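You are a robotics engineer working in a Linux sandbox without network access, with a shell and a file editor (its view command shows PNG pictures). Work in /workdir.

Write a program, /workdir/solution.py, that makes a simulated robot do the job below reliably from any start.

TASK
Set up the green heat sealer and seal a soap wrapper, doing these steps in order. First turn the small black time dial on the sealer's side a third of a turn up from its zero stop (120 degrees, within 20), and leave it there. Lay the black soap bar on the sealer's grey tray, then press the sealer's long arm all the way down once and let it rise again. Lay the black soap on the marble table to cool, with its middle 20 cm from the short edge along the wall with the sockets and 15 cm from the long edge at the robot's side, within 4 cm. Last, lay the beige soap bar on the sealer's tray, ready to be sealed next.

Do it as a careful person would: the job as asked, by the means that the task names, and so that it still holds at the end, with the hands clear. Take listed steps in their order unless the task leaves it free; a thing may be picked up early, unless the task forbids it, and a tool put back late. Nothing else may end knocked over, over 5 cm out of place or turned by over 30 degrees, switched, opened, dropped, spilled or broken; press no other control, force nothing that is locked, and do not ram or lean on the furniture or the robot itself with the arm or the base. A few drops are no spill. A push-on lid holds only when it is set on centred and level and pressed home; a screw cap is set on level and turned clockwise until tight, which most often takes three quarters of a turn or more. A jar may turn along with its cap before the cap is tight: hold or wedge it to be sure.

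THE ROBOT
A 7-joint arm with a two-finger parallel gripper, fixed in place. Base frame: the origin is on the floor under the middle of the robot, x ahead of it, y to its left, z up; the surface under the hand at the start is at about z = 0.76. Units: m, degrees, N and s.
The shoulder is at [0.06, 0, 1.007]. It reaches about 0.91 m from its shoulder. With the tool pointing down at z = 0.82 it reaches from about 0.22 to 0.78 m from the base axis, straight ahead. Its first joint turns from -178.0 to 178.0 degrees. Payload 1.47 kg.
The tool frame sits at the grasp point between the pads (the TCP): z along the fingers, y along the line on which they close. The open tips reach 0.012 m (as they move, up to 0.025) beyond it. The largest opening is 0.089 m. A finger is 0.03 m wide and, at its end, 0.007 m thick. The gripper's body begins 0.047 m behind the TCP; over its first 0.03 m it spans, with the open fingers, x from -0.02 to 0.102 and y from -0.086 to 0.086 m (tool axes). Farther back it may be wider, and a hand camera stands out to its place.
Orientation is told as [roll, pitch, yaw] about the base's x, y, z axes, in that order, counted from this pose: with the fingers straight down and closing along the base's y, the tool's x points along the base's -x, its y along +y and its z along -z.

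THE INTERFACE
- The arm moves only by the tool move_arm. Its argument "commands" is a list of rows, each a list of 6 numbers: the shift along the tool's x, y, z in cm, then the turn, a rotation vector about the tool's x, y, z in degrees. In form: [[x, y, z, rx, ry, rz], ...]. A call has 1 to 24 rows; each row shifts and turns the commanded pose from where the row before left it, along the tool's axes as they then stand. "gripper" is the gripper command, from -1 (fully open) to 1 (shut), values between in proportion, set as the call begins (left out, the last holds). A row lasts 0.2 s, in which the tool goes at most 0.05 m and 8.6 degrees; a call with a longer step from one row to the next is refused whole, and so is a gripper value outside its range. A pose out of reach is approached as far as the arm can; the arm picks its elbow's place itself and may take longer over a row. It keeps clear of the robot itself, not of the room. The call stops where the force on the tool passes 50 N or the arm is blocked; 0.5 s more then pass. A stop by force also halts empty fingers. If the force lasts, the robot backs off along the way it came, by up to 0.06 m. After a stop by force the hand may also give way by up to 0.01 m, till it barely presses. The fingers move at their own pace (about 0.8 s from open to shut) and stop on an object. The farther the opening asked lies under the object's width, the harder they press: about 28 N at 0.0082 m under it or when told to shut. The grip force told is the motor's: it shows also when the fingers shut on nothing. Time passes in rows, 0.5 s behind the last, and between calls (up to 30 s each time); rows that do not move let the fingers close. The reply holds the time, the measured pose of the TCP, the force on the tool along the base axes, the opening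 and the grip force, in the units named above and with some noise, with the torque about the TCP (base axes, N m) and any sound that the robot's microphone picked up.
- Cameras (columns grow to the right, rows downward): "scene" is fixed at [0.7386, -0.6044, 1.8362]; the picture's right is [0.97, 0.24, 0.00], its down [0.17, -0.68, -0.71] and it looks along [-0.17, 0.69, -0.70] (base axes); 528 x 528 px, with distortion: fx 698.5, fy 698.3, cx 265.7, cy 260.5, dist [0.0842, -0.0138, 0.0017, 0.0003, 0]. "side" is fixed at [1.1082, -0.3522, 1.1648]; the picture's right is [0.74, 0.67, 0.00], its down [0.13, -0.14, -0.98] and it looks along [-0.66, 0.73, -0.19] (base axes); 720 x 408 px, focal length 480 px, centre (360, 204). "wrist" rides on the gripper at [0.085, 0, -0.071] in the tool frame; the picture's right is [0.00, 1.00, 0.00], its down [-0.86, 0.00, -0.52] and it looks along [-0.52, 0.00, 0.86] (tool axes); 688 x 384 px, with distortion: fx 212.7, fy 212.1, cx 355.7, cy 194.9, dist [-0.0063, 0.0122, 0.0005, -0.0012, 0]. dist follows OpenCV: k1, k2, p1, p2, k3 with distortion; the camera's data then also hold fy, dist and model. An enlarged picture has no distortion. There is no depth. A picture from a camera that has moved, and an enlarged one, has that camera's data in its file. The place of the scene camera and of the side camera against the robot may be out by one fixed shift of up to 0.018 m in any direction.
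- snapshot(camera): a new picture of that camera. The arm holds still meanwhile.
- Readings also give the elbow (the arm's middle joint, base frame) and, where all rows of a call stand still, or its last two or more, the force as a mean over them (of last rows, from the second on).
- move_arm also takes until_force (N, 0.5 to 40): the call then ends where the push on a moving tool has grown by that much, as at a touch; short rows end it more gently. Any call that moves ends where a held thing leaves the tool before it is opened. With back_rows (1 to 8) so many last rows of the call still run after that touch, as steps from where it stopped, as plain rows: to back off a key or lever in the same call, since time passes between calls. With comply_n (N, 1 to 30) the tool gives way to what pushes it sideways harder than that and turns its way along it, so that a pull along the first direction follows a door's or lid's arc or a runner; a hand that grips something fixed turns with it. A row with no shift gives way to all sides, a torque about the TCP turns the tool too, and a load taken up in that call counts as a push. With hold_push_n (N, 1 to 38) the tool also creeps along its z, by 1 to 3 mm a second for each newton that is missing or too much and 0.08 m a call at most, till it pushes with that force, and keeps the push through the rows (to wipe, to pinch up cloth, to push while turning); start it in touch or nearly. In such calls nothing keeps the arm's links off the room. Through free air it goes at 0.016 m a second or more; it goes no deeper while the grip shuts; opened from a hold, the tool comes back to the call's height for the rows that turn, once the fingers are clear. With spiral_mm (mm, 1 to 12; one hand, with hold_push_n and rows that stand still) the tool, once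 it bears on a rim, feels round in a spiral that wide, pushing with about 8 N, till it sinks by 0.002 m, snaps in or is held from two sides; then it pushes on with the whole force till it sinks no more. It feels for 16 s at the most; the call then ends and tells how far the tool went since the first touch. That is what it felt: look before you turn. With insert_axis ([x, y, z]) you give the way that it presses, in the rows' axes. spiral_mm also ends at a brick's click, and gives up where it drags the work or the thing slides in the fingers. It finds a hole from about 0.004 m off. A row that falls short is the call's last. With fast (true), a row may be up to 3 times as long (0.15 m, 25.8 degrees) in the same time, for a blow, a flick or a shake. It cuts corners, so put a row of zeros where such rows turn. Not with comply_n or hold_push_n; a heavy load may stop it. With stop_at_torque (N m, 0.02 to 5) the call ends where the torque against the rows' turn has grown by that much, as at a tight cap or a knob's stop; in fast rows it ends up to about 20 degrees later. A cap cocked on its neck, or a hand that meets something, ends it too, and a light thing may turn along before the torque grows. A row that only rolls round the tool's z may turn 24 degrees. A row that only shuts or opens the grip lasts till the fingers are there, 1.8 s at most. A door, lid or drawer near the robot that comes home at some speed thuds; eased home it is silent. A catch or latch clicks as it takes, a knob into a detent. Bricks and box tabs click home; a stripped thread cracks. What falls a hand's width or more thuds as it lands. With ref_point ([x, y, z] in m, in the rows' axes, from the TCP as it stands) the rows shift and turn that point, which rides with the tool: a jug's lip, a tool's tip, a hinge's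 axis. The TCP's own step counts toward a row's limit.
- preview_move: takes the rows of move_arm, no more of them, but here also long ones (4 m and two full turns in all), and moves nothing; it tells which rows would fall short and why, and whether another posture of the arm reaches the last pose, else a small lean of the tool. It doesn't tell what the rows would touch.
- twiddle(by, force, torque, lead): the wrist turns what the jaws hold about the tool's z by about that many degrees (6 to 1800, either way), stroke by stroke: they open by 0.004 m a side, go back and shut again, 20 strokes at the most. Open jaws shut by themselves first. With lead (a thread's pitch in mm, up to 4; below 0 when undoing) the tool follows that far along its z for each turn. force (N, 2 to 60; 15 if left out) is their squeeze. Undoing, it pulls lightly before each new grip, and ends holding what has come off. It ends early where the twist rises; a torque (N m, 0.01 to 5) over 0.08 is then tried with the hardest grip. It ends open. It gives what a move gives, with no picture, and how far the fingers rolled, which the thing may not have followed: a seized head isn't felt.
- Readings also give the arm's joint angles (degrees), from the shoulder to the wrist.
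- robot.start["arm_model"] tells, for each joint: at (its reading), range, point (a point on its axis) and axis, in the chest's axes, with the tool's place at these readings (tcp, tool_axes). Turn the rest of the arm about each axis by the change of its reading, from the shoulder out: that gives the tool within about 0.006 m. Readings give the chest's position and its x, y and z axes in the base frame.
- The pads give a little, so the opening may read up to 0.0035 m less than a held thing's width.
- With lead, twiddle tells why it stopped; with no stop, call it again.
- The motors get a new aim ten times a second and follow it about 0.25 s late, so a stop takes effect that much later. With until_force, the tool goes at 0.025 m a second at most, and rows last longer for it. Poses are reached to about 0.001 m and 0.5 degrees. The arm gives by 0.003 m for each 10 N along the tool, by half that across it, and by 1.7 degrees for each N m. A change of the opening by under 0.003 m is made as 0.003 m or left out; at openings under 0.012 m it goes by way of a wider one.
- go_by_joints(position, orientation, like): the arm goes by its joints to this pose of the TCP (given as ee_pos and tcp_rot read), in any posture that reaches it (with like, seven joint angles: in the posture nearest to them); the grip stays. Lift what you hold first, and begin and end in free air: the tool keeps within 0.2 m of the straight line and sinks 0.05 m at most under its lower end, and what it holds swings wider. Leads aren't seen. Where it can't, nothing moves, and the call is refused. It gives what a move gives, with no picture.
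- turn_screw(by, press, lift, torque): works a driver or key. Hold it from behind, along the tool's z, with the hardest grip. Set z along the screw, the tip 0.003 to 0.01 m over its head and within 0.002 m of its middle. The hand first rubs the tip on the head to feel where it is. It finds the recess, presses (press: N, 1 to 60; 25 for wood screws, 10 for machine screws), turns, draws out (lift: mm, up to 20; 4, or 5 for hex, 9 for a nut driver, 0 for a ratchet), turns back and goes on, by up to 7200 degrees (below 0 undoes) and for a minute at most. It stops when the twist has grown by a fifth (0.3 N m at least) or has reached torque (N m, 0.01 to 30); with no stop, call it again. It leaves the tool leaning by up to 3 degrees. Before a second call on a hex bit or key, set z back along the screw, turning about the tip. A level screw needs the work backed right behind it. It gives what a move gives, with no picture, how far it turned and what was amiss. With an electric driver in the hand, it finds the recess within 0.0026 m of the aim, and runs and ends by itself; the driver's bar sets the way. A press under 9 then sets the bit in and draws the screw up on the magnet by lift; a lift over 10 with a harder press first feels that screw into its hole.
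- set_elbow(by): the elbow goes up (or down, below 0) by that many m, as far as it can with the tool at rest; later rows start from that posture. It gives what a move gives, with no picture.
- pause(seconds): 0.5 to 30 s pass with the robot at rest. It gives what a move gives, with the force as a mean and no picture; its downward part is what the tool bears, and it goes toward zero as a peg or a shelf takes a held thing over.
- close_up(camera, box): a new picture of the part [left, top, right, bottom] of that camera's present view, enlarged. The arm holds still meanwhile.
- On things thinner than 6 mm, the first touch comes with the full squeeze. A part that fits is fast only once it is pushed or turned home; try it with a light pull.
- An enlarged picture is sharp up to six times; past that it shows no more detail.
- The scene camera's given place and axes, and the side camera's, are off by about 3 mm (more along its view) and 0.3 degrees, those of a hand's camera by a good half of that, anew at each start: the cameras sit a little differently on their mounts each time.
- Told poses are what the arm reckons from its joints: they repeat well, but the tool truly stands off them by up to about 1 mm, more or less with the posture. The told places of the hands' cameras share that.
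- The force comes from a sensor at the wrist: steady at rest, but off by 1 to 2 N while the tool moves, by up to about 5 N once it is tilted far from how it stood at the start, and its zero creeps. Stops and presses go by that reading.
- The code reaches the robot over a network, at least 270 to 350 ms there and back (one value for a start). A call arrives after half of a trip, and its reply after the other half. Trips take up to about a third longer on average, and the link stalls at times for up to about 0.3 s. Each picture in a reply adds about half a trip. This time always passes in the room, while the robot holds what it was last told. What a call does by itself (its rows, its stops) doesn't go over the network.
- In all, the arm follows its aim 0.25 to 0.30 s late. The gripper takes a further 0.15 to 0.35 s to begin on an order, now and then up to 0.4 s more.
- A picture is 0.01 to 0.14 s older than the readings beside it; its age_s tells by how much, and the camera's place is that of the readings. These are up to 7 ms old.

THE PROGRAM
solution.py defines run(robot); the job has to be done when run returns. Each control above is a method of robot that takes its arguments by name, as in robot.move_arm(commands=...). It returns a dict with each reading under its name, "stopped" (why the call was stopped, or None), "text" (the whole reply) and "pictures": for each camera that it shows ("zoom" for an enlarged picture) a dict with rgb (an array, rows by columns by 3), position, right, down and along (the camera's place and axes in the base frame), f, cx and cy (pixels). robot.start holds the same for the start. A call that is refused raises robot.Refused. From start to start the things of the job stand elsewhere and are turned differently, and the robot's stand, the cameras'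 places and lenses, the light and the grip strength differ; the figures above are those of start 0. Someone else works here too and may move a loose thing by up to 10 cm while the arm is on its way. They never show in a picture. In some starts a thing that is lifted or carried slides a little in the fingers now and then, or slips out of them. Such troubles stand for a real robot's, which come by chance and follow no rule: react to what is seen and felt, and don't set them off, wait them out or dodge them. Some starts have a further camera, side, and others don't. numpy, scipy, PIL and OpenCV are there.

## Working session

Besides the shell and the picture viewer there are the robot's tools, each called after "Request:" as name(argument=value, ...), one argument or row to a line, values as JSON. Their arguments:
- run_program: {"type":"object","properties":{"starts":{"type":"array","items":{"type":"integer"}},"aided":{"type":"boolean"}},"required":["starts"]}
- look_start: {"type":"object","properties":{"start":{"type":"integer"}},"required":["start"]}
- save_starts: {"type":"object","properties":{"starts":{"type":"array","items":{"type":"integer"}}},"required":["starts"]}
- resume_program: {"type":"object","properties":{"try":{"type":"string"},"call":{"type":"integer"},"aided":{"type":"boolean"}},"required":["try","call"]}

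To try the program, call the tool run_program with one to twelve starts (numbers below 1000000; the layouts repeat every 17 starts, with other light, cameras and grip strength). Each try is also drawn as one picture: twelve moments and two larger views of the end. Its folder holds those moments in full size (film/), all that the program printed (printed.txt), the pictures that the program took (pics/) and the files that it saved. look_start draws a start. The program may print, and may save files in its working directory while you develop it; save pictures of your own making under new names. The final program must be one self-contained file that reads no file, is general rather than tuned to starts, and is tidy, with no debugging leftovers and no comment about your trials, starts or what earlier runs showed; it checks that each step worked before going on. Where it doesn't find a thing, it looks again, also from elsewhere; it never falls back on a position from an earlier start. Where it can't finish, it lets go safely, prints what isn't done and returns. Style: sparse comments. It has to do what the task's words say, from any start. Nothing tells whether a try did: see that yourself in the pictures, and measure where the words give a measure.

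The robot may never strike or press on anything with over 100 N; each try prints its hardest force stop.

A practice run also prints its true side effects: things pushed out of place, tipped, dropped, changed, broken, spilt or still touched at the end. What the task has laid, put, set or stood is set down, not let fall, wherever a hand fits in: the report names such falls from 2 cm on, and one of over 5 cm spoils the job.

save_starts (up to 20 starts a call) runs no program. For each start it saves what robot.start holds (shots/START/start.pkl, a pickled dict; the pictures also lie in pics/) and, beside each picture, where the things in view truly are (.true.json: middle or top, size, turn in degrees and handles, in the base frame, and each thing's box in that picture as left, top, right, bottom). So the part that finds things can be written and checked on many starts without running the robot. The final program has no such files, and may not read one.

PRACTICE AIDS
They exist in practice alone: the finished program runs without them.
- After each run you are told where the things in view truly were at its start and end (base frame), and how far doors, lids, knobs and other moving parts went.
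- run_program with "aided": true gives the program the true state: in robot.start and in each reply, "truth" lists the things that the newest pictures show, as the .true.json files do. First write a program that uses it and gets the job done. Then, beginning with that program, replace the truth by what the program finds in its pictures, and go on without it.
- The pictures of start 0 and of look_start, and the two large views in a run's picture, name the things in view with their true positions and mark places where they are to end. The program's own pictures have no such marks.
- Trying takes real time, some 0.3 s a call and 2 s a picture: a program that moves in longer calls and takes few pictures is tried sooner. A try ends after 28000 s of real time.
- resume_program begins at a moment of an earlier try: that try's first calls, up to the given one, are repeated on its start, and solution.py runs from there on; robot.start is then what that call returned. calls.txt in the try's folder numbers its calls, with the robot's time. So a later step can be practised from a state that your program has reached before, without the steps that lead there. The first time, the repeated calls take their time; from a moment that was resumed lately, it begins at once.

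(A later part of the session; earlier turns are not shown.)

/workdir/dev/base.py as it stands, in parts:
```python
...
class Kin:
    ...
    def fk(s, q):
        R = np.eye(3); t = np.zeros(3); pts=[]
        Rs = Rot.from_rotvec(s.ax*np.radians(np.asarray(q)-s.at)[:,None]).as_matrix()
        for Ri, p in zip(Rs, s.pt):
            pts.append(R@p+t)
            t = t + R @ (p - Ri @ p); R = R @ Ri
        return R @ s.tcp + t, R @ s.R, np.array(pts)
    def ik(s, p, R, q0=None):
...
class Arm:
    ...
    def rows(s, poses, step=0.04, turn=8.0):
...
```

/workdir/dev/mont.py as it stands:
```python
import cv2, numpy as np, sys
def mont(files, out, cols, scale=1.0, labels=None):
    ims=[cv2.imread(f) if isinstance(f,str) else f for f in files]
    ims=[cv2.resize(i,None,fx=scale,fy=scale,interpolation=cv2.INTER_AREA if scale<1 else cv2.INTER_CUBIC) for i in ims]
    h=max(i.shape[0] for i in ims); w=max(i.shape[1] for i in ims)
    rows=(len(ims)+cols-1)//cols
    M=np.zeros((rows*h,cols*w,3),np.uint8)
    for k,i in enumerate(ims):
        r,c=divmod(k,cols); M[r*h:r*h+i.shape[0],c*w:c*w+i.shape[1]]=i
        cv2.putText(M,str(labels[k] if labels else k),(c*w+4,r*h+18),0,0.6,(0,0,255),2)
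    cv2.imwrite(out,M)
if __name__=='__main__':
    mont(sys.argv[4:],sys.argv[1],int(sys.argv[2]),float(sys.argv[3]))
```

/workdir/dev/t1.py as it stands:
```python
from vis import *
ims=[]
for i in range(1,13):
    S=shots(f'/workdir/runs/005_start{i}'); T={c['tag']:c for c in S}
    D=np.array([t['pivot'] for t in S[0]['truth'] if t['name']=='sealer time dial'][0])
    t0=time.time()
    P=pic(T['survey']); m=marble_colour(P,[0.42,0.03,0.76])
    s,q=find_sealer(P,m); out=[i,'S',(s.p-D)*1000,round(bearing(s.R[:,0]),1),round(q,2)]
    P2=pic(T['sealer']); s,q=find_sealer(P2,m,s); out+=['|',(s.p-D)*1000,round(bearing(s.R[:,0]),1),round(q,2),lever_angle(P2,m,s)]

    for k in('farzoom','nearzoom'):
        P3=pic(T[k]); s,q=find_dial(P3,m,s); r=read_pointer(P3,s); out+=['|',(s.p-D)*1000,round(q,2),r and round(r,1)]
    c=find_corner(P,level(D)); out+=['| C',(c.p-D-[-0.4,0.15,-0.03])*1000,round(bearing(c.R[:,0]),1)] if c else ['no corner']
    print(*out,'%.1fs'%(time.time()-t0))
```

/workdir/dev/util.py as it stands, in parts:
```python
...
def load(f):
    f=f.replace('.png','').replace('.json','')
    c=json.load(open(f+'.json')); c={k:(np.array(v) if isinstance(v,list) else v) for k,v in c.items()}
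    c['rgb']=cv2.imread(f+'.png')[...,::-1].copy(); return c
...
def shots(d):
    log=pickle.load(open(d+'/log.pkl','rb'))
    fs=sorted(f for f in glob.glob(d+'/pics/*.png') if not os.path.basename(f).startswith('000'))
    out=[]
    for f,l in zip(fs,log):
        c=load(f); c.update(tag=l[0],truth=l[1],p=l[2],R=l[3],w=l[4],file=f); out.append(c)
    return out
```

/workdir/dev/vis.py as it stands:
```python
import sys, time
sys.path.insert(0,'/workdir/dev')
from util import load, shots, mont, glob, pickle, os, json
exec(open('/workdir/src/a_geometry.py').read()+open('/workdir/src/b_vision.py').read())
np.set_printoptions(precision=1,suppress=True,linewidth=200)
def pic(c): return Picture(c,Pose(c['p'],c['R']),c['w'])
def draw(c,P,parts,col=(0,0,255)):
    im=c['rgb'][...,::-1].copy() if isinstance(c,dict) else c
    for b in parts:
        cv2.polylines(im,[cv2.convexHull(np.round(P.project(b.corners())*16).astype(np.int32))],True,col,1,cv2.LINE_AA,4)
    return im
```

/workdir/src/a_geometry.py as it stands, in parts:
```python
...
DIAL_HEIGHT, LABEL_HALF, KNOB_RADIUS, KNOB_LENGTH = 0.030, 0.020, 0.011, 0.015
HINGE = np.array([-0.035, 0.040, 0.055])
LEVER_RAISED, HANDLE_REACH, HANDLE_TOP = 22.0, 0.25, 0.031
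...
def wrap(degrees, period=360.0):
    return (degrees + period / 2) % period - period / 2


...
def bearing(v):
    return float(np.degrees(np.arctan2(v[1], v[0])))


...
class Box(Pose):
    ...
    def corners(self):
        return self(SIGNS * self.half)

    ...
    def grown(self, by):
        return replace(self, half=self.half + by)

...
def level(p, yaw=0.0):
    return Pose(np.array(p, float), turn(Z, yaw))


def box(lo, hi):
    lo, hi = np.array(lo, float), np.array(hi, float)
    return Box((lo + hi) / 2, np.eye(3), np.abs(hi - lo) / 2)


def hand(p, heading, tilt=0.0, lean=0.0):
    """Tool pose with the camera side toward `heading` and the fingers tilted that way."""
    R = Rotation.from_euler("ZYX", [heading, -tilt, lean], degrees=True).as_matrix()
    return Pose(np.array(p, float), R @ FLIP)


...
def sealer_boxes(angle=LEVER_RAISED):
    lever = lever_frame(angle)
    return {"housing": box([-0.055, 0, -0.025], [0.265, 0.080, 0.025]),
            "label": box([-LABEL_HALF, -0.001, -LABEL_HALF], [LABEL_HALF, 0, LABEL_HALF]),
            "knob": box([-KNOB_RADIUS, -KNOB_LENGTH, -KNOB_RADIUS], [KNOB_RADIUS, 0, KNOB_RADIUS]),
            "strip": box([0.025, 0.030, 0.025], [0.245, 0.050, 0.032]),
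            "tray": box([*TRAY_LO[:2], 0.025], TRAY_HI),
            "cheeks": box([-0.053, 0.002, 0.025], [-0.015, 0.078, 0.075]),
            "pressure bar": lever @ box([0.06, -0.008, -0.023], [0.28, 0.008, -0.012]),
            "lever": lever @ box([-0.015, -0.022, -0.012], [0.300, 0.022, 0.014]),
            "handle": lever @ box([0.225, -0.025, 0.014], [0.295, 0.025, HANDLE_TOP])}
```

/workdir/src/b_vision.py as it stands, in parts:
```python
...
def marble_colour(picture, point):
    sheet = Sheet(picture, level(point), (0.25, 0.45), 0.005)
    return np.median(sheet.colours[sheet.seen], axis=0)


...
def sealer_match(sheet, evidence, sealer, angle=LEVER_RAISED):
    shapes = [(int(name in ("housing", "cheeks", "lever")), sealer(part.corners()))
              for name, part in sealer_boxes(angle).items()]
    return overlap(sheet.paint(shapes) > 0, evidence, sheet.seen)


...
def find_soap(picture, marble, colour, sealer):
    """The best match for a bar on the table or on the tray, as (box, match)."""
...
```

```bash
cd /workdir && python - <<'EOF'
s=open('src/a_geometry.py').read()
s=s.replace('''            "knob": box(''','''            "sticker": box([0.205, -0.001, -0.012], [0.259, 0, 0.012]),
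            "knob": box(''')
s=s.replace('box([-0.053, 0.002, 0.025], [-0.015, 0.078, 0.075])','box([-0.056, 0.007, 0.021], [-0.013, 0.073, 0.073])')
s=s.replace('box([-0.015, -0.022, -0.012], [0.300, 0.022, 0.014])','box([-0.018, -0.021, -0.012], [0.302, 0.021, 0.009])')
s=s.replace('box([0.225, -0.025, 0.014], [0.295, 0.025, HANDLE_TOP])','box([0.225, -0.026, 0.014], [0.295, 0.026, HANDLE_TOP])')
open('src/a_geometry.py','w').write(s)
s=open('src/b_vision.py').read()
s=s.replace('''    shapes = [(int(name in ("housing", "cheeks", "lever")), sealer(part.corners()))
              for name, part in sealer_boxes(angle).items()]
''','''    shapes = [(1, sealer(part.grown(-ROUNDING).corners())) if name in ("housing", "cheeks", "lever")
              else (0, sealer(part.corners())) for name, part in sealer_boxes(angle).items()]
''')
open('src/b_vision.py','w').write(s)
s=open('src/a_geometry.py').read()
s=s.replace('''HINGE = np''','''ROUNDING = 0.0035
HINGE = np''')
open('src/a_geometry.py','w').write(s)
EOF
cd dev && python t1.py
```

```text
1 S [ 0.9  3.1 -0. ] -0.3 0.91 | [ 1.5 -1.5 -0. ] 0.4 0.86 23 | [ 1.1 -0.9  1.1] 0.88 -118.7 | [ 1.2 -0.7  1.1] 0.78 -120.3 | C [ 1.  3. -0.] 0.0 0.7s
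2 S [-2.9 -3.  -0. ] -0.7 0.9 | [-0.7 -2.  -0. ] 0.6 0.87 22 | [ 0.6  4.4 -3.2] 0.85 -118.7 | [ 0.7  4.1 -2.4] 0.81 -119.6 | C [-4.6 -5.2 -0. ] 0.5 0.7s
3 S [-0.8 -1.5 -0. ] -0.9 0.91 | [-1.7 -2.1 -0. ] 0.5 0.86 22 | [ 0.   2.1 -2.4] 0.88 -120.2 | [-0.   1.9 -1.7] 0.8 -119.3 | C [-1.6 -5.2 -0. ] 0.5 0.7s
4 S [-0.4  0.5 -0. ] -0.5 0.91 | [ 0.7 -1.7 -0. ] 0.3 0.88 23 | [ 1.6  2.8 -1.8] 0.88 -119.6 | [ 1.5  2.2 -1.1] 0.78 -119.3 | C [ 1. -0. -0.] 0.0 0.8s
5 S [ 1.7  1.2 -0. ] 0.6 0.85 | [-0.1 -6.  -0. ] 0.6 0.83 23 | [ 0.6 -1.9 -1.3] 0.81 -119.6 | [ 0.8 -2.4 -0.1] 0.72 -119.2 | C [-0.3 -1.1 -0. ] 0.2 0.7s
6 S [-2.1 -0.2 -0. ] -0.8 0.92 | [-0.3 -2.8 -0. ] 0.6 0.88 23 | [ 0.   1.5 -2.3] 0.88 -119.5 | [-0.2  1.  -2.5] 0.79 -120.2 | C [ 1. -0. -0.] 0.0 0.8s
7 S [-0.8 -2.1 -0. ] -0.6 0.92 | [-1.7 -4.8 -0. ] 0.6 0.86 22 | [ 1.   3.1 -3.1] 0.88 -120.0 | [ 1.   2.5 -3.1] 0.81 -119.7 | C [ 1. -3. -0.] 0.0 0.7s
8 S [ 3.4  0.1 -0. ] 0.1 0.92 | [-0.9 -3.  -0. ] 0.4 0.86 23 | [-1.1 -2.7  0.9] 0.89 -120.8 | [-1.2 -2.3  1.1] 0.76 -120.2 | C [ 5.3 -1.9 -0. ] -0.2 0.8s
9 S [ 0.6  1.2 -0. ] -0.4 0.91 | [ 1.3 -4.  -0. ] 0.5 0.88 23 | [ 1.5 -1.8 -1.2] 0.87 -120.1 | [ 1.6 -1.6 -0.9] 0.79 -119.2 | C [-2.9 -3.3 -0. ] 0.8 0.7s
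10 S [ 1.8 -1.5 -0. ] 0.8 0.89 | [-3.7 -5.9 -0. ] 0.4 0.86 23 | [-1.5 -1.2 -2. ] 0.88 -120.2 | [-1.6 -1.7 -1.6] 0.76 -119.9 | C [-1.6 -5.2 -0. ] 0.5 0.7s
11 S [-1.1 -0.7 -0. ] 1.6 0.89 | [-1.6  0.4 -0. ] 0.5 0.87 23 | [-0.7  4.6 -1.7] 0.88 -119.6 | [-0.3  3.8 -1.2] 0.82 -119.7 | C [-0.3 -4.1 -0. ] 0.2 0.8s
12 S [-0.7 -3.5 -0. ] -0.6 0.89 | [-1.7 -1.4 -0. ] 0.0 0.86 23 | [-0.1  2.5 -1.8] 0.86 -120.1 | [ 0.   1.3 -0.8] 0.81 -119.3 | C [-11.4 -11.6  -0. ] 1.2 0.7s
```

```bash
cd /workdir/dev && cat > t6.py <<'EOF'
from vis import *
ims=[];lab=[]
for i in range(1,13):
    S=shots(f'/workdir/runs/005_start{i}')
    D=np.array([t['pivot'] for t in S[0]['truth'] if t['name']=='sealer time dial'][0])
    m=marble_colour(pic(S[0]),[0.42,0.03,0.76])
    for c in S:
        if c['tag'] not in('survey','hover'): continue
        P=pic(c); soaps=[t for t in c['truth'] if t['name']=='soap bar']; out=[i,c['tag']]
        t0=time.time(); bs=[]
        for col in('black','beige'):
            b,q=find_soap(P,m,col,level(D))
            if b is None: out+=[col,None]; continue
            t=min(soaps,key=lambda t:np.linalg.norm(t['centre']-b.p)) if soaps else dict(centre=0*b.p,yaw=0)
            out+=['|',col,(b.p-t['centre'])*1000,round(wrap(bearing(b.R[:,0])-t['yaw'],180),1),'tilt',round(np.degrees(np.arccos(min(1,abs(b.R[2,2]))))),round(q,2)]; bs.append(b)
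        print(*out,'%.1fs'%(time.time()-t0))
        ims.append(draw(c,P,bs)); lab.append(f'{i}{c["tag"]}')
mont(ims[:18],'m1.png',3,0.9,lab)
mont(ims[18:],'m2.png',3,0.9,lab[18:])
EOF
python t6.py
```

```text
1 survey | black [2.1 4.  0. ] -0.7 tilt 0 0.85 | beige [2.8 5.9 0. ] 0.9 tilt 0 0.81 0.5s
1 hover | black [1.6 3.4 0. ] -0.4 tilt 0 0.8 | beige [1.3 5.1 0. ] -0.6 tilt 0 0.83 0.5s
1 hover | black [0.8 6.4 2.7] -8.4 tilt 22 0.7 | beige [2.1 2.8 0. ] -0.6 tilt 0 0.8 0.5s
2 survey | black [0.5 3.4 0. ] -0.2 tilt 0 0.83 | beige [0.1 0.4 0. ] 1.1 tilt 0 0.78 0.5s
2 hover | black [0.6 1.8 0. ] -0.4 tilt 0 0.78 beige None 0.4s
2 hover | black [ 301.6 -213.4    0. ] -77.4 tilt 0 0.47 | beige [-0.6  1.   0. ] 0.1 tilt 0 0.8 0.5s
3 survey | black [5. 3. 0.] -0.7 tilt 0 0.77 | beige [2.9 0.  0. ] 0.9 tilt 0 0.82 0.4s
3 hover | black [ 0.8 -0.2  0. ] -0.5 tilt 0 0.82 beige None 0.3s
3 hover | black [69.1 47.   0. ] -22.7 tilt 0 0.22 | beige [-1.8  0.5  0. ] -0.8 tilt 0 0.81 0.4s
4 survey | black [0.6 3.9 0. ] 0.4 tilt 0 0.66 | beige [1.3 5.1 0. ] 1.2 tilt 0 0.71 0.6s
4 hover | black [-0.7  0.1  0. ] 0.5 tilt 0 0.59 | beige [-0.5 -0.4  0. ] -0.3 tilt 0 0.73 0.6s
4 hover | black [-1.2 -0.2  0. ] -0.8 tilt 0 0.62 | beige [-0.6 -0.6  0. ] 0.9 tilt 0 0.74 0.6s
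5 survey | black [2.6 2.2 0. ] -0.5 tilt 0 0.81 | beige [2.  3.2 0. ] -0.2 tilt 0 0.75 0.4s
5 hover | black [2.5 1.3 0. ] 0.3 tilt 0 0.82 | beige [1.8 4.6 0. ] 1.9 tilt 0 0.63 0.5s
5 hover | black [ 47.5 -25.7  15.5] -73.0 tilt 90 0.54 | beige [0.9 2.5 0. ] 0.0 tilt 0 0.66 0.5s
6 survey | black [0.6 2.3 0. ] 0.5 tilt 0 0.84 | beige [0.5 3.6 0. ] -0.0 tilt 0 0.82 0.4s
6 hover | black [-0.6  0.7  0. ] 0.5 tilt 0 0.82 | beige [-8.4 -1.3  0. ] -9.5 tilt 0 0.62 0.5s
6 hover | black [162.5  80.5  40.4] -6.5 tilt 40 0.19 | beige [ 0.8 -0.6  0. ] -0.3 tilt 0 0.83 0.5s
7 survey | black [3.  3.1 0. ] 1.0 tilt 0 0.79 | beige [-0.2  1.5  0. ] 0.2 tilt 0 0.83 0.4s
7 hover | black [1.5 1.5 0. ] -0.9 tilt 0 0.76 | beige [-0.8 -0.   0. ] 0.4 tilt 0 0.82 0.4s
7 hover | black [2.2 4.5 0. ] -0.4 tilt 0 0.71 | beige [0.  1.2 0. ] 0.1 tilt 0 0.8 0.5s
8 survey | black [4.  0.4 0. ] -0.7 tilt 0 0.8 | beige [ 4.1 -1.5  0. ] 0.1 tilt 0 0.8 0.4s
8 hover | black [ 1.1 -0.7  0. ] -0.4 tilt 0 0.76 | beige [ 1.5 -7.4  0. ] 0.2 tilt 0 0.68 0.5s
8 hover | black [-1.6  0.7  0. ] 0.3 tilt 0 0.84 | beige [-1.1  0.1  0. ] 0.3 tilt 0 0.79 0.5s
9 survey | black [4.4 2.6 0. ] 1.2 tilt 0 0.79 | beige [3.1 1.5 0. ] 0.3 tilt 0 0.82 0.4s
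9 hover | black [3.  0.8 0. ] 0.9 tilt 0 0.79 | beige [1.6 0.7 0. ] 0.4 tilt 0 0.84 0.4s
9 hover | black [1.1 4.2 0. ] -0.5 tilt 0 0.73 | beige [0.7 3.  0. ] 0.3 tilt 0 0.83 0.5s
10 survey | black [3.6 0.6 0. ] 0.4 tilt 0 0.81 | beige [ 3.2 -0.7  0. ] 0.6 tilt 0 0.77 0.4s
10 hover | black [1.5 2.2 0. ] -0.3 tilt 0 0.82 | beige [0.1 2.2 0. ] 1.5 tilt 0 0.83 0.3s
10 hover | black [-35.3 -15.5 118.8] -11.0 tilt 59 0.61 | beige [ 0.  -2.2  0. ] 0.3 tilt 0 0.85 0.5s
11 survey | black [-0.6  3.   0. ] 0.2 tilt 0 0.77 | beige [-1.9  1.6  0. ] -0.5 tilt 0 0.74 0.5s
11 hover | black [-0.6  1.7  0. ] -0.1 tilt 0 0.75 | beige [-1.2 -0.3  0. ] 0.1 tilt 0 0.78 0.5s
11 hover | black [-258.6   78.4   42.7] -24.0 tilt 65 0.43 | beige [-0.4  1.8  0. ] -0.3 tilt 0 0.71 0.6s
12 survey | black [ 1. -0.  0.] -0.1 tilt 0 0.47 | beige [ 0.8 -0.3  0. ] -0.4 tilt 0 0.81 0.5s
12 hover | black [ 1.9 -0.   0. ] -0.5 tilt 0 0.45 beige None 0.5s
12 hover | black [2. 1. 0.] -0.7 tilt 0 0.8 | beige [0.1 0.1 0. ] 0.7 tilt 0 0.75 0.5s
```

View /workdir/dev/m1.png

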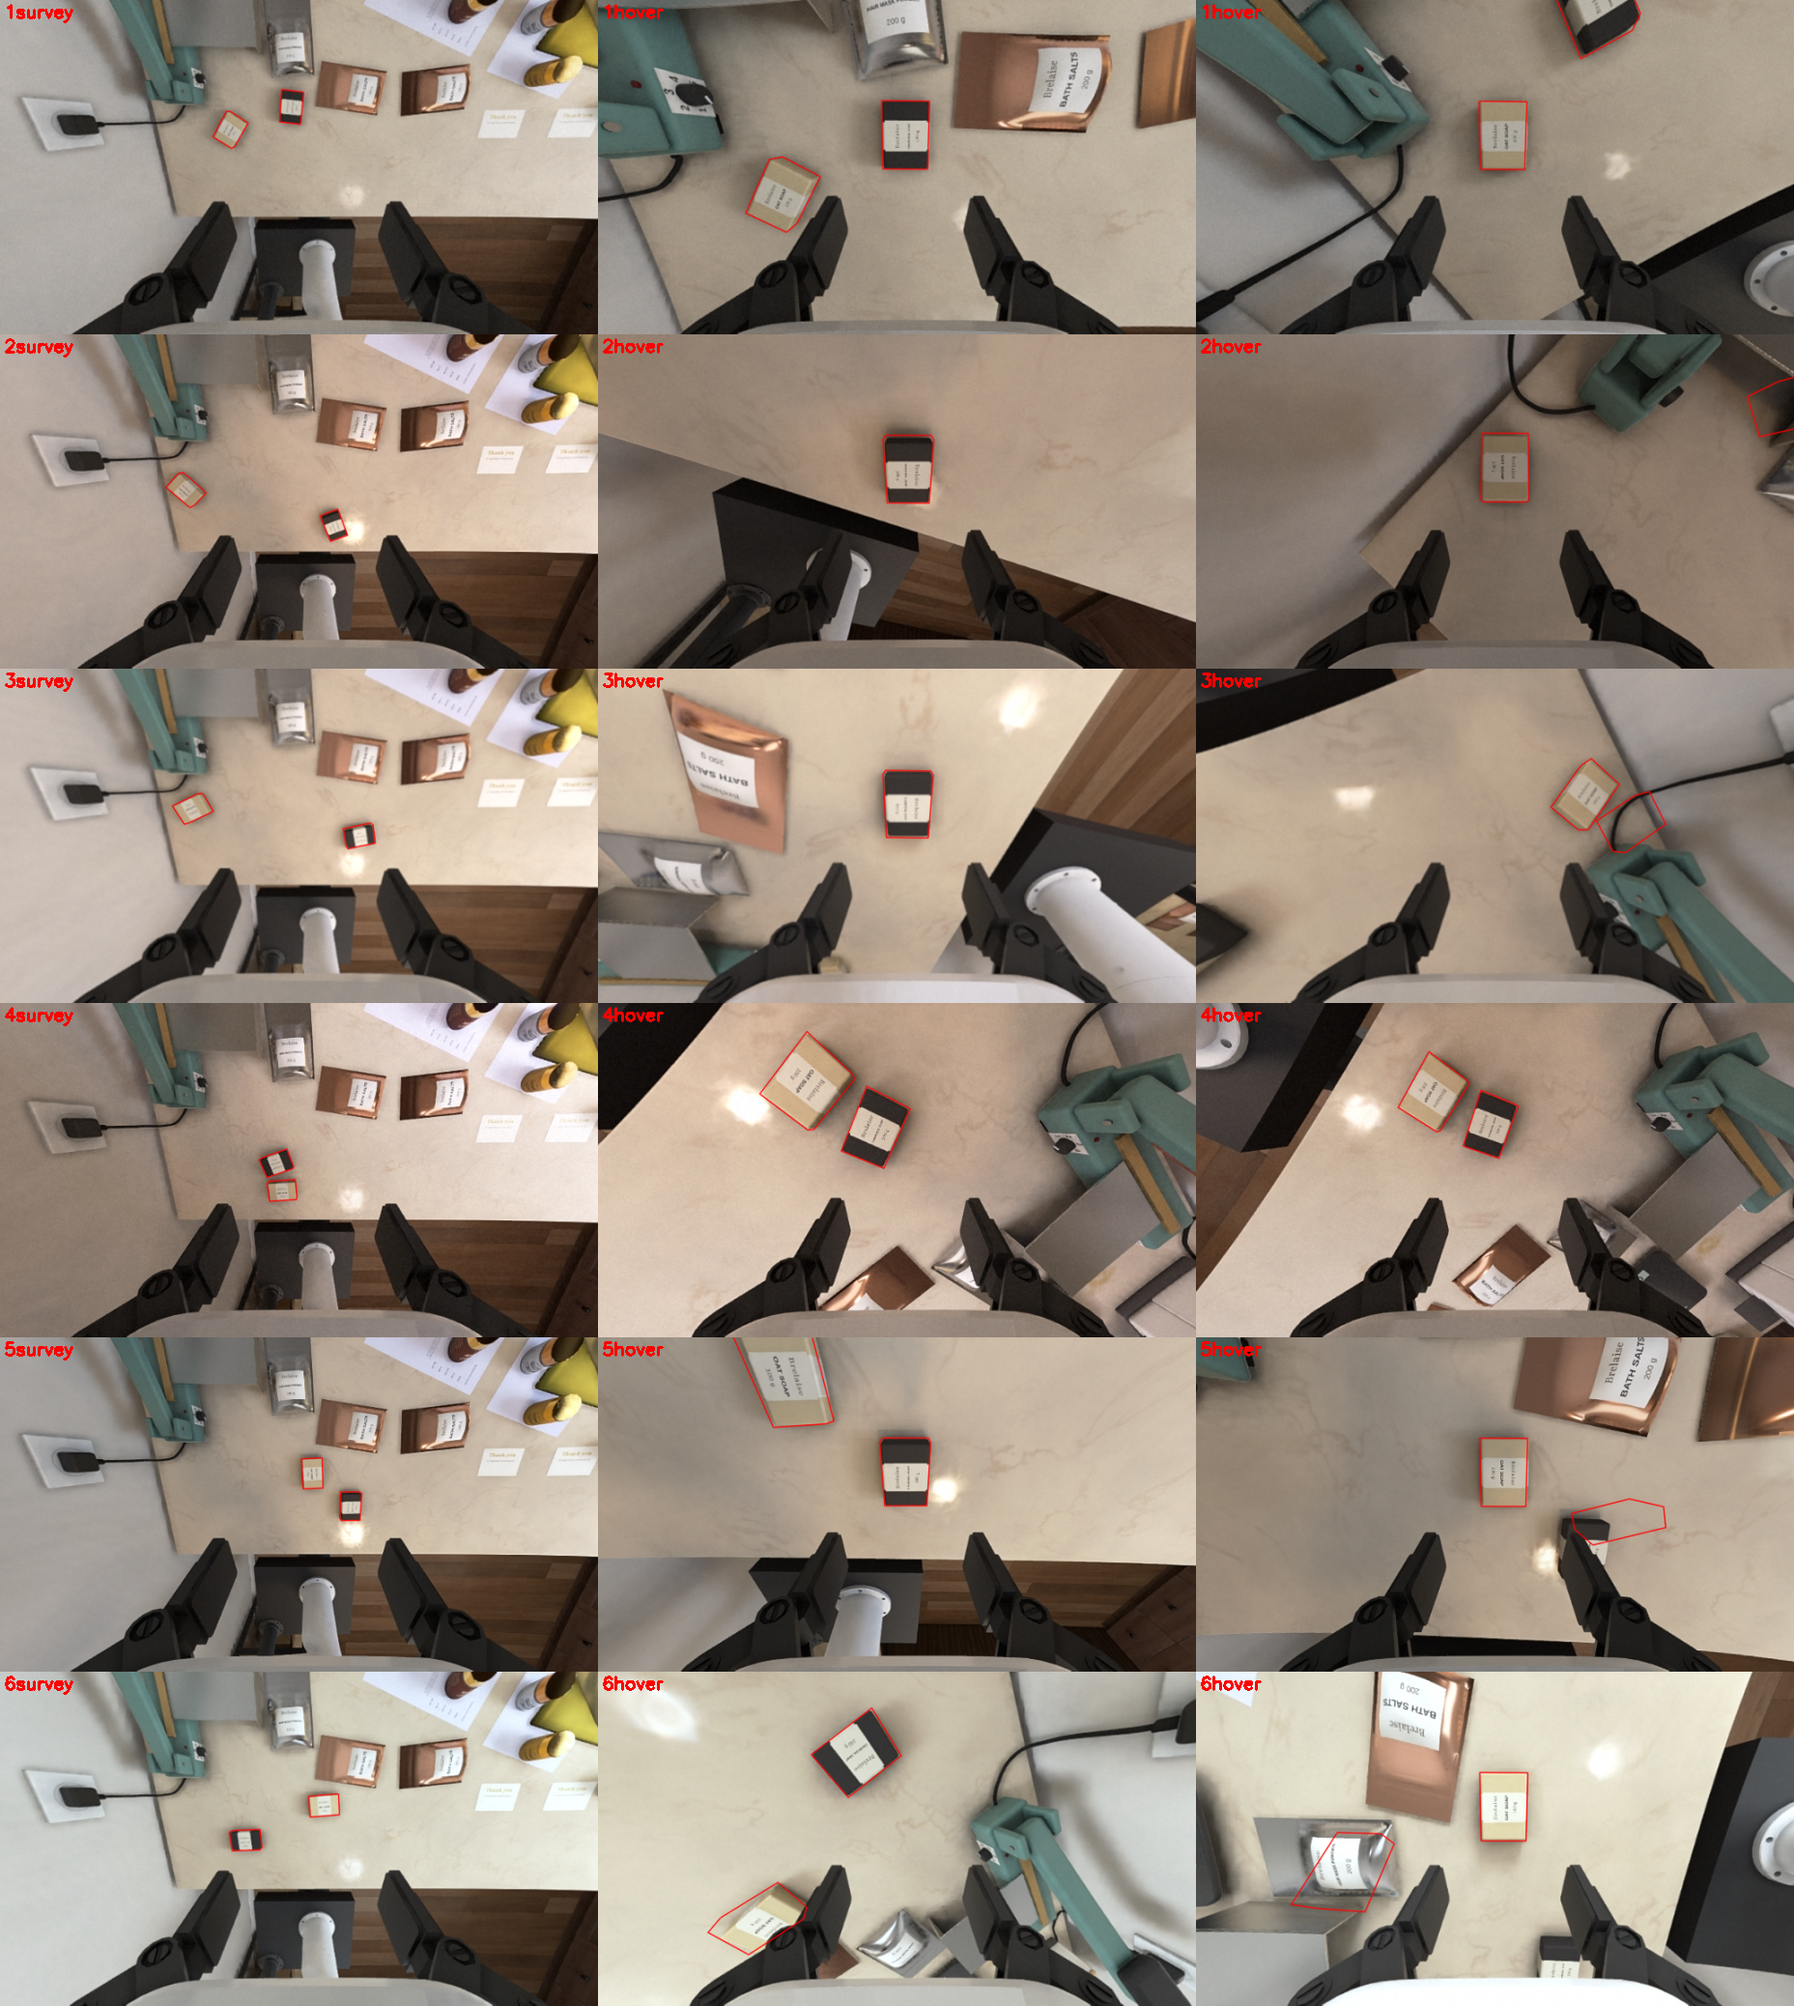

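```bash
cd /workdir/dev && cat > t7.py <<'EOF'
from util import *
np.set_printoptions(precision=3,suppress=True,linewidth=200)
for i in range(17):
    s=pickle.load(open(f'/workdir/shots/{i}/start.pkl','rb'))
    th={}
    for f in glob.glob(f'/workdir/shots/{i}/pics/*.true.json'):
        for t in json.load(open(f))['things']:
            th[(t['name'],str(t.get('centre',t.get('top'))))]=t
    D=[t['pivot'] for t in th.values() if t['name']=='sealer time dial']
    print(i,s['chest position'],np.array(s['arm_model']['point'][1]),D,[(t['centre'][:2],t['yaw']) for t in th.values() if t['name']=='soap bar'],set(t['name'] for t in th.values())-{'soap bar','sealer time dial','sealer arm','sealer tray','marble table','heat sealer plug'})
m=s['arm_model']; print(m['range']); k=Kin(s); p,R,pts=k.fk(np.zeros(7)); print(p,R,pts)
EOF
python t7.py
```

```text
0 [-0.0001, 0.0001, 1.007] [0.06 0.   0.  ] [[0.62, 0.3, 0.79]] [([0.475, 0.087], 175.0), ([0.466, 0.238], 113.0)] set()
1 [0.0001, 0.0003, 1.0071] [0.06 0.   0.  ] [[0.62, 0.3, 0.79]] [([0.554, 0.074], -6.0), ([0.495, 0.24], -35.0)] set()
2 [-0.0003, 0.0, 1.0071] [0.06 0.   0.  ] [[0.62, 0.3, 0.79]] [([0.317, -0.046], -158.0), ([0.426, 0.38], -138.0)] set()
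3 [0.0, 0.0001, 1.0071] [0.06 0.   0.  ] [[0.62, 0.3, 0.79]] [([0.387, -0.116], 103.0), ([0.468, 0.353], 113.0)] {'zip pouch'}
4 [-0.0, -0.0001, 1.007] [0.06 0.   0.  ] [[0.62, 0.3, 0.79]] [([0.411, 0.121], 109.0), ([0.327, 0.107], -87.0)] set()
5 [0.0001, 0.0001, 1.007] [0.06 0.   0.  ] [[0.62, 0.3, 0.79]] [([0.385, -0.092], 1.0), ([0.48, 0.018], -177.0)] set()
6 [0.0001, -0.0002, 1.007] [0.06 0.   0.  ] [[0.62, 0.3, 0.79]] [([0.388, 0.21], -88.0), ([0.488, -0.014], -85.0)] set()
7 [-0.0001, -0.0, 1.0068] [0.06 0.   0.  ] [[0.67, 0.25, 0.79]] [([0.416, 0.084], 137.0), ([0.54, 0.178], -129.0)] set()
8 [-0.0001, -0.0, 1.0069] [0.06 0.   0.  ] [[0.67, 0.25, 0.79]] [([0.396, 0.109], 159.0), ([0.459, -0.089], -83.0)] set()
9 [-0.0, 0.0, 1.0069] [0.06 0.   0.  ] [[0.62, 0.3, 0.79]] [([0.453, 0.036], 156.0), ([0.33, 0.132], 62.0)] set()
10 [0.0001, -0.0, 1.007] [0.06 0.   0.  ] [[0.62, 0.2, 0.79]] [([0.414, -0.138], -117.0), ([0.316, 0.008], 122.0)] set()
11 [0.0, -0.0001, 1.0071] [0.06 0.   0.  ] [[0.67, 0.25, 0.79]] [([0.549, 0.014], 1.0), ([0.552, 0.193], 72.0)] set()
12 [-0.0, -0.0001, 1.0071] [0.06 0.   0.  ] [[0.62, 0.25, 0.79]] [([0.276, 0.052], -170.0), ([0.472, 0.043], 2.0)] {'heat sealer cord'}
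13 [0.0, 0.0001, 1.007] [0.06 0.   0.  ] [[0.62, 0.35, 0.79]] [([0.552, 0.15], -177.0), ([0.455, 0.355], -98.0)] {'zip pouch'}
14 [-0.0002, -0.0, 1.0071] [0.06 0.   0.  ] [[0.62, 0.35, 0.79]] [([0.483, 0.036], -97.0), ([0.551, 0.135], -21.0)] set()
15 [-0.0001, 0.0001, 1.007] [0.06 0.   0.  ] [[0.62, 0.3, 0.79]] [([0.429, -0.101], 90.0), ([0.463, 0.144], -81.0)] set()
16 [-0.0, 0.0002, 1.007] [0.06 0.   0.  ] [[0.62, 0.3, 0.79]] [([0.405, 0.222], -63.0), ([0.334, 0.039], 77.0)] set()
[[-175.0, 175.0], [-116.0, 118.0], [-175.0, 175.0], [-3.0, 181.0], [-175.0, 175.0], [-95.0, 178.0], [-175.0, 175.0]]
[-0.041  0.     1.889] [[-1. -0.  0.]
 [ 0. -1.  0.]
 [ 0.  0.  1.]] [[ 0.06   0.     1.007]
 [ 0.06   0.     1.007]
 [ 0.06   0.     1.3  ]
 [ 0.113  0.     1.3  ]
 [ 0.035  0.     1.643]
 [ 0.035  0.     1.643]
 [-0.041  0.     1.739]]
```

```bash
cd /workdir/dev && python - <<'EOF'
from util import *
for i in (3,12,13):
    for f in glob.glob(f'/workdir/shots/{i}/pics/*.true.json'):
        for t in json.load(open(f))['things']:
            if t['name'] in('zip pouch','heat sealer cord'): print(i,f[-20:],t)
names={}
for i in range(1,13):
    for c in shots(f'/workdir/runs/005_start{i}'):
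        for t in c['truth']: names.setdefault(t['name'],set()).add(i)
print(names)
EOF
cat > t8.py <<'EOF'
from util import *
s=pickle.load(open(f'/workdir/shots/0/start.pkl','rb')); k=Kin(s)
rng=np.random.default_rng(0); rows=[]
for n in range(1200):
    r=rng.choice([rng.uniform(0.18,0.4),rng.uniform(0.6,0.85)]); az=rng.uniform(-20,45); p=np.array([0.06+r*np.cos(np.radians(az)),r*np.sin(np.radians(az)),rng.uniform(0.775,0.95)])
    rel=rng.uniform(-160,160); tilt=rng.uniform(-20,45); R=hand(az+rel,tilt)
    q,e=k.ik(p,R)
    z=R[:,2]; w=p-0.15*z-0.097*z-[0.06,0,1.007]
    out=np.array([w[0],w[1],0]); out/=np.linalg.norm(out)
    side=out-(out@z)*z; side/=np.linalg.norm(side)
    d=np.linalg.norm(w-0.076*side)
    rows.append([d,e,rel,tilt,r,*q,np.hypot(*w[:2])])
a=np.array(rows); np.set_printoptions(precision=2,suppress=True,linewidth=200)
ok=(a[:,1]<0.5)&(np.abs(a[:,7])<25)&(a[:,8]>3)
for lo,hi in zip(np.r_[0.05,np.arange(0.15,0.27,0.01),0.55,np.arange(0.6,0.68,0.01)][:-1],np.r_[0.05,np.arange(0.15,0.27,0.01),0.55,np.arange(0.6,0.68,0.01)][1:]):
    m=(a[:,0]>=lo)&(a[:,0]<hi); print('%.2f-%.2f'%(lo,hi),m.sum(),ok[m].sum(), 'q4',a[m&ok,8].min(initial=999).round(),a[m&ok,8].max(initial=-999).round())
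print(a[~ok&(a[:,0]>0.2)&(a[:,0]<0.62)][:40])
EOF
python t8.py
```

```text
3 /000_wrist.true.json {'name': 'zip pouch', 'centre': [0.6, -0.08, 0.776], 'size': [0.11, 0.17, 0.033], 'yaw': -8.0, 'tilt': 0, 'foot_top_z': [0.76, 0.793], 'box': [329, 179, 400, 222]}
3 s/000_side.true.json {'name': 'zip pouch', 'centre': [0.6, -0.08, 0.776], 'size': [0.11, 0.17, 0.033], 'yaw': -8.0, 'tilt': 0, 'foot_top_z': [0.76, 0.793], 'box': [211, 375, 320, 408]}
3 /000_scene.true.json {'name': 'zip pouch', 'centre': [0.6, -0.08, 0.776], 'size': [0.11, 0.17, 0.033], 'yaw': -8.0, 'tilt': 0, 'foot_top_z': [0.76, 0.793], 'box': [239, 394, 321, 499]}
12 /000_wrist.true.json {'name': 'heat sealer cord', 'centre': [0.523, 0.372, 0.804], 'corners': [[0.558, 0.3, 0.78], [0.514, 0.403, 0.821], [0.514, 0.403, 0.821], [0.558, 0.3, 0.78]], 'top_z': 0.9, 'box': [381, 132, 446, 154]}
12 s/000_side.true.json {'name': 'heat sealer cord', 'centre': [0.523, 0.372, 0.804], 'corners': [[0.558, 0.3, 0.78], [0.514, 0.403, 0.821], [0.514, 0.403, 0.821], [0.558, 0.3, 0.78]], 'top_z': 0.9, 'box': [367, 225, 393, 298]}
12 /000_scene.true.json {'name': 'heat sealer cord', 'centre': [0.523, 0.372, 0.804], 'corners': [[0.558, 0.3, 0.78], [0.514, 0.403, 0.821], [0.514, 0.403, 0.821], [0.558, 0.3, 0.78]], 'top_z': 0.9, 'box': [291, 220, 303, 278]}
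13 /000_wrist.true.json {'name': 'zip pouch', 'centre': [0.6, -0.03, 0.776], 'size': [0.11, 0.17, 0.033], 'yaw': -8.0, 'tilt': 0, 'foot_top_z': [0.76, 0.793], 'box': [330, 177, 402, 221]}
13 s/000_side.true.json {'name': 'zip pouch', 'centre': [0.6, -0.03, 0.776], 'size': [0.11, 0.17, 0.033], 'yaw': -8.0, 'tilt': 0, 'foot_top_z': [0.76, 0.793], 'box': [237, 341, 343, 395]}
13 /000_scene.true.json {'name': 'zip pouch', 'centre': [0.6, -0.03, 0.776], 'size': [0.11, 0.17, 0.033], 'yaw': -8.0, 'tilt': 0, 'foot_top_z': [0.76, 0.793], 'box': [198, 466, 304, 530]}
{'sealer time dial': {1, 2, 3, 4, 5, 6, 7, 8, 9, 10, 11, 12}, 'soap bar': {1, 2, 3, 4, 5, 6, 7, 8, 9, 10, 11, 12}, 'sealer tray': {1, 2, 3, 4, 5, 6, 7, 8, 9, 10, 11, 12}, 'sealer arm': {1, 2, 3, 4, 5, 6, 7, 8, 9, 10, 11, 12}, 'zip pouch': {1, 2, 3, 4, 5, 6, 7, 8, 9, 10, 11, 12}, 'heat sealer': {1, 2, 3, 4, 5, 6, 7, 8, 9, 10, 11, 12}, 'heat sealer plug': {1, 2, 3, 4, 5, 6, 7, 8, 9, 10, 11, 12}, 'heat sealer cord': {1, 2, 3, 4, 5, 6, 7, 8, 9, 10, 11, 12}, 'parcel scale': {1, 2, 3, 4, 5, 6, 7, 8, 9, 10, 11, 12}, 'label printer plug': {1, 2, 3, 4, 5, 6, 7, 8, 9, 10, 11, 12}, 'label printer cord': {1, 2, 3, 4, 5, 6, 7, 8, 9, 10, 11, 12}, 'marble table': {2, 4, 12, 6}, 'parcel scale tare button': {2, 3, 4, 5, 6, 8, 9, 10, 11, 12}}
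0.05-0.15 77 45 q4 166.0 181.0
0.15-0.16 18 18 q4 172.0 177.0
0.16-0.17 28 28 q4 159.0 176.0
0.17-0.18 29 29 q4 165.0 174.0
0.18-0.19 18 18 q4 169.0 172.0
0.19-0.20 17 17 q4 164.0 170.0
0.20-0.21 24 24 q4 163.0 168.0
0.21-0.22 26 26 q4 163.0 166.0
0.22-0.23 30 30 q4 160.0 164.0
0.23-0.24 26 26 q4 156.0 162.0
0.24-0.25 27 27 q4 155.0 160.0
0.25-0.26 35 35 q4 150.0 158.0
0.26-0.27 31 31 q4 151.0 156.0
0.27-0.55 311 311 q4 85.0 154.0
0.55-0.60 93 93 q4 67.0 87.0
0.60-0.61 15 15 q4 63.0 67.0
0.61-0.62 22 22 q4 56.0 63.0
0.62-0.63 18 18 q4 50.0 57.0
0.63-0.64 22 22 q4 43.0 50.0
0.64-0.65 29 28 q4 23.0 41.0
0.65-0.66 25 0 q4 999.0 -999.0
0.66-0.67 18 0 q4 999.0 -999.0
0.67-0.68 23 0 q4 999.0 -999.0
[]
```

```bash
cd /workdir/dev && python - <<'EOF'
from util import *
seen={}
for c in shots(f'/workdir/runs/005_start1'):
    for t in c['truth']: seen[(t['name'],str(t.get('centre')))]=t
for t in seen.values(): print(t)
EOF
tail -40 ../runs/004_start0/printed.txt | cut -c1-200 | tail -12; ls ../runs/004_start0
```

```text
{'name': 'sealer time dial', 'centre': [0.62, 0.293, 0.79], 'handles': [[0.62, 0.29, 0.79]], 'moves': 'turns', 'axis': [0.0, 1.0, 0.0], 'pivot': [0.62, 0.3, 0.79], 'now': 0.0, 'shut_open': [0.0, 240.0]}
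{'name': 'soap bar', 'centre': [0.554, 0.074, 0.772], 'size': [0.08, 0.055, 0.024], 'yaw': -6.0, 'tilt': 0, 'foot_top_z': [0.76, 0.784]}
{'name': 'sealer tray', 'top': [0.755, 0.271, 0.818], 'size': [0.124, 0.18], 'yaw': 0.0}
{'name': 'sealer arm', 'centre': [0.743, 0.34, 0.912], 'handles': [[0.814, 0.34, 0.971]], 'moves': 'turns', 'axis': [0.0, -1.0, 0.0], 'pivot': [0.585, 0.34, 0.845], 'now': 22.0, 'shut_open': [22.0, 0.0]}
{'name': 'soap bar', 'centre': [0.495, 0.24, 0.772], 'size': [0.08, 0.055, 0.024], 'yaw': -35.0, 'tilt': 0, 'foot_top_z': [0.76, 0.784]}
{'name': 'zip pouch', 'centre': [0.715, 0.075, 0.776], 'size': [0.11, 0.17, 0.033], 'yaw': -86.0, 'tilt': 0, 'foot_top_z': [0.76, 0.793]}
{'name': 'heat sealer', 'centre': [0.725, 0.262, 0.81], 'size': [0.33, 0.235, 0.1], 'yaw': 0.0, 'tilt': 0, 'foot_top_z': [0.76, 0.86]}
{'name': 'heat sealer plug', 'centre': [0.515, 0.458, 0.93], 'size': [0.036, 0.04, 0.043], 'yaw': 0.0, 'tilt': 90, 'foot_top_z': [0.91, 0.95]}
{'name': 'heat sealer cord', 'centre': [0.523, 0.422, 0.804], 'corners': [[0.558, 0.35, 0.78], [0.514, 0.453, 0.821], [0.514, 0.453, 0.821], [0.558, 0.35, 0.78]], 'top_z': 0.9}
{'name': 'zip pouch', 'centre': [0.6, -0.08, 0.776], 'size': [0.11, 0.17, 0.033], 'yaw': -8.0, 'tilt': 0, 'foot_top_z': [0.76, 0.793]}
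{'name': 'parcel scale', 'centre': [0.95, 0.06, 0.769], 'size': [0.17, 0.22, 0.018], 'yaw': -90.0, 'tilt': 0, 'foot_top_z': [0.76, 0.778]}
{'name': 'label printer plug', 'centre': [0.99, 0.458, 0.93], 'size': [0.036, 0.04, 0.043], 'yaw': 0.0, 'tilt': 90, 'foot_top_z': [0.91, 0.95]}
{'name': 'label printer cord', 'centre': [1.014, 0.428, 0.8], 'corners': [[1.1, 0.392, 0.772], [0.984, 0.448, 0.822], [0.984, 0.443, 0.779], [1.1, 0.392, 0.772]], 'top_z': 0.9}
{'name': 'zip pouch', 'centre': [0.595, -0.3, 0.776], 'size': [0.11, 0.17, 0.033], 'yaw': 6.0, 'tilt': 0, 'foot_top_z': [0.76, 0.793]}
still 115.9 [0.8309, 0.3387, 0.907] [0.4, 39.8, -164.6] F [1.4, -1.3, 5.9] M [-0.02, -0.02, 0.01] w 0.0 22.5 q [25.2, 60.5, -1.3, 51.3, -11.0, 29.4, 17.4] None [] [('sealer time dial', 122.2), ('seale
pic ['stopped', 'text', '2.04 times; it has an f, cx and cy of its own', 'truth', 'pictures'] [('sealer time dial', 122.2), ('sealer arm', 0.6)]
press 0.0 117.3 [0.8308, 0.3386, 0.9057] [0.0, 40.4, -165.0] F [2.3, -1.0, 6.4] M [-0.03, -0.04, -0.01] w 0.0 21.9 q [25.3, 60.0, -1.5, 52.8, -11.1, 27.7, 17.9] None [] [('sealer time dial', 122.2), (
want [0.830577   0.33881486 0.90479293]
still 118.6 [0.8309, 0.3386, 0.9054] [0.0, 40.4, -165.0] F [2.4, -1.0, 6.5] M [-0.03, -0.05, -0.02] w 0.0 22.2 q [25.3, 60.1, -1.5, 52.8, -11.1, 27.6, 17.9] None [] [('sealer time dial', 122.2), ('sea
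pic ['stopped', 'text', '2.04 times; it has an f, cx and cy of its own', 'truth', 'pictures'] [('sealer time dial', 122.2), ('sealer arm', 0.3)]
press -0.5 120.1 [0.8309, 0.3386, 0.9043] [0.1, 40.2, -165.1] F [1.0, -2.0, 8.1] M [-0.04, 0.0, 0.01] w 0.0 22.2 q [25.4, 60.5, -1.6, 52.1, -11.0, 28.2, 18.1] None [] [('sealer time dial', 122.2), ('s
want [0.83083801 0.33881486 0.90261011]
still 121.3 [0.8309, 0.3386, 0.9043] [0.1, 40.2, -165.1] F [1.3, -1.8, 7.9] M [-0.03, -0.02, 0.01] w 0.0 22.1 q [25.4, 60.4, -1.7, 52.1, -11.0, 28.2, 18.1] None [] [('sealer time dial', 122.2), ('seal
pic ['stopped', 'text', '2.04 times; it has an f, cx and cy of its own', 'truth', 'pictures'] [('sealer time dial', 122.2), ('sealer arm', -0.0)]
rise 126.6 [0.7848, 0.3413, 1.0267] [-0.6, 39.2, -165.5] F [0.2, -0.2, 0.1] M [0.02, 0.03, 0.02] w 0.0 22.5 q [27.0, 42.7, -0.9, 62.5, -10.7, 36.6, 18.2] None [] [('sealer time dial', 122.2), ('sealer
pic ['stopped', 'text', 'taken', 'truth', 'pictures'] [('sealer time dial', 122.2), ('sealer arm', 22.0)]
calls.txt
film
film.png
pics
printed.txt
solution.py
```

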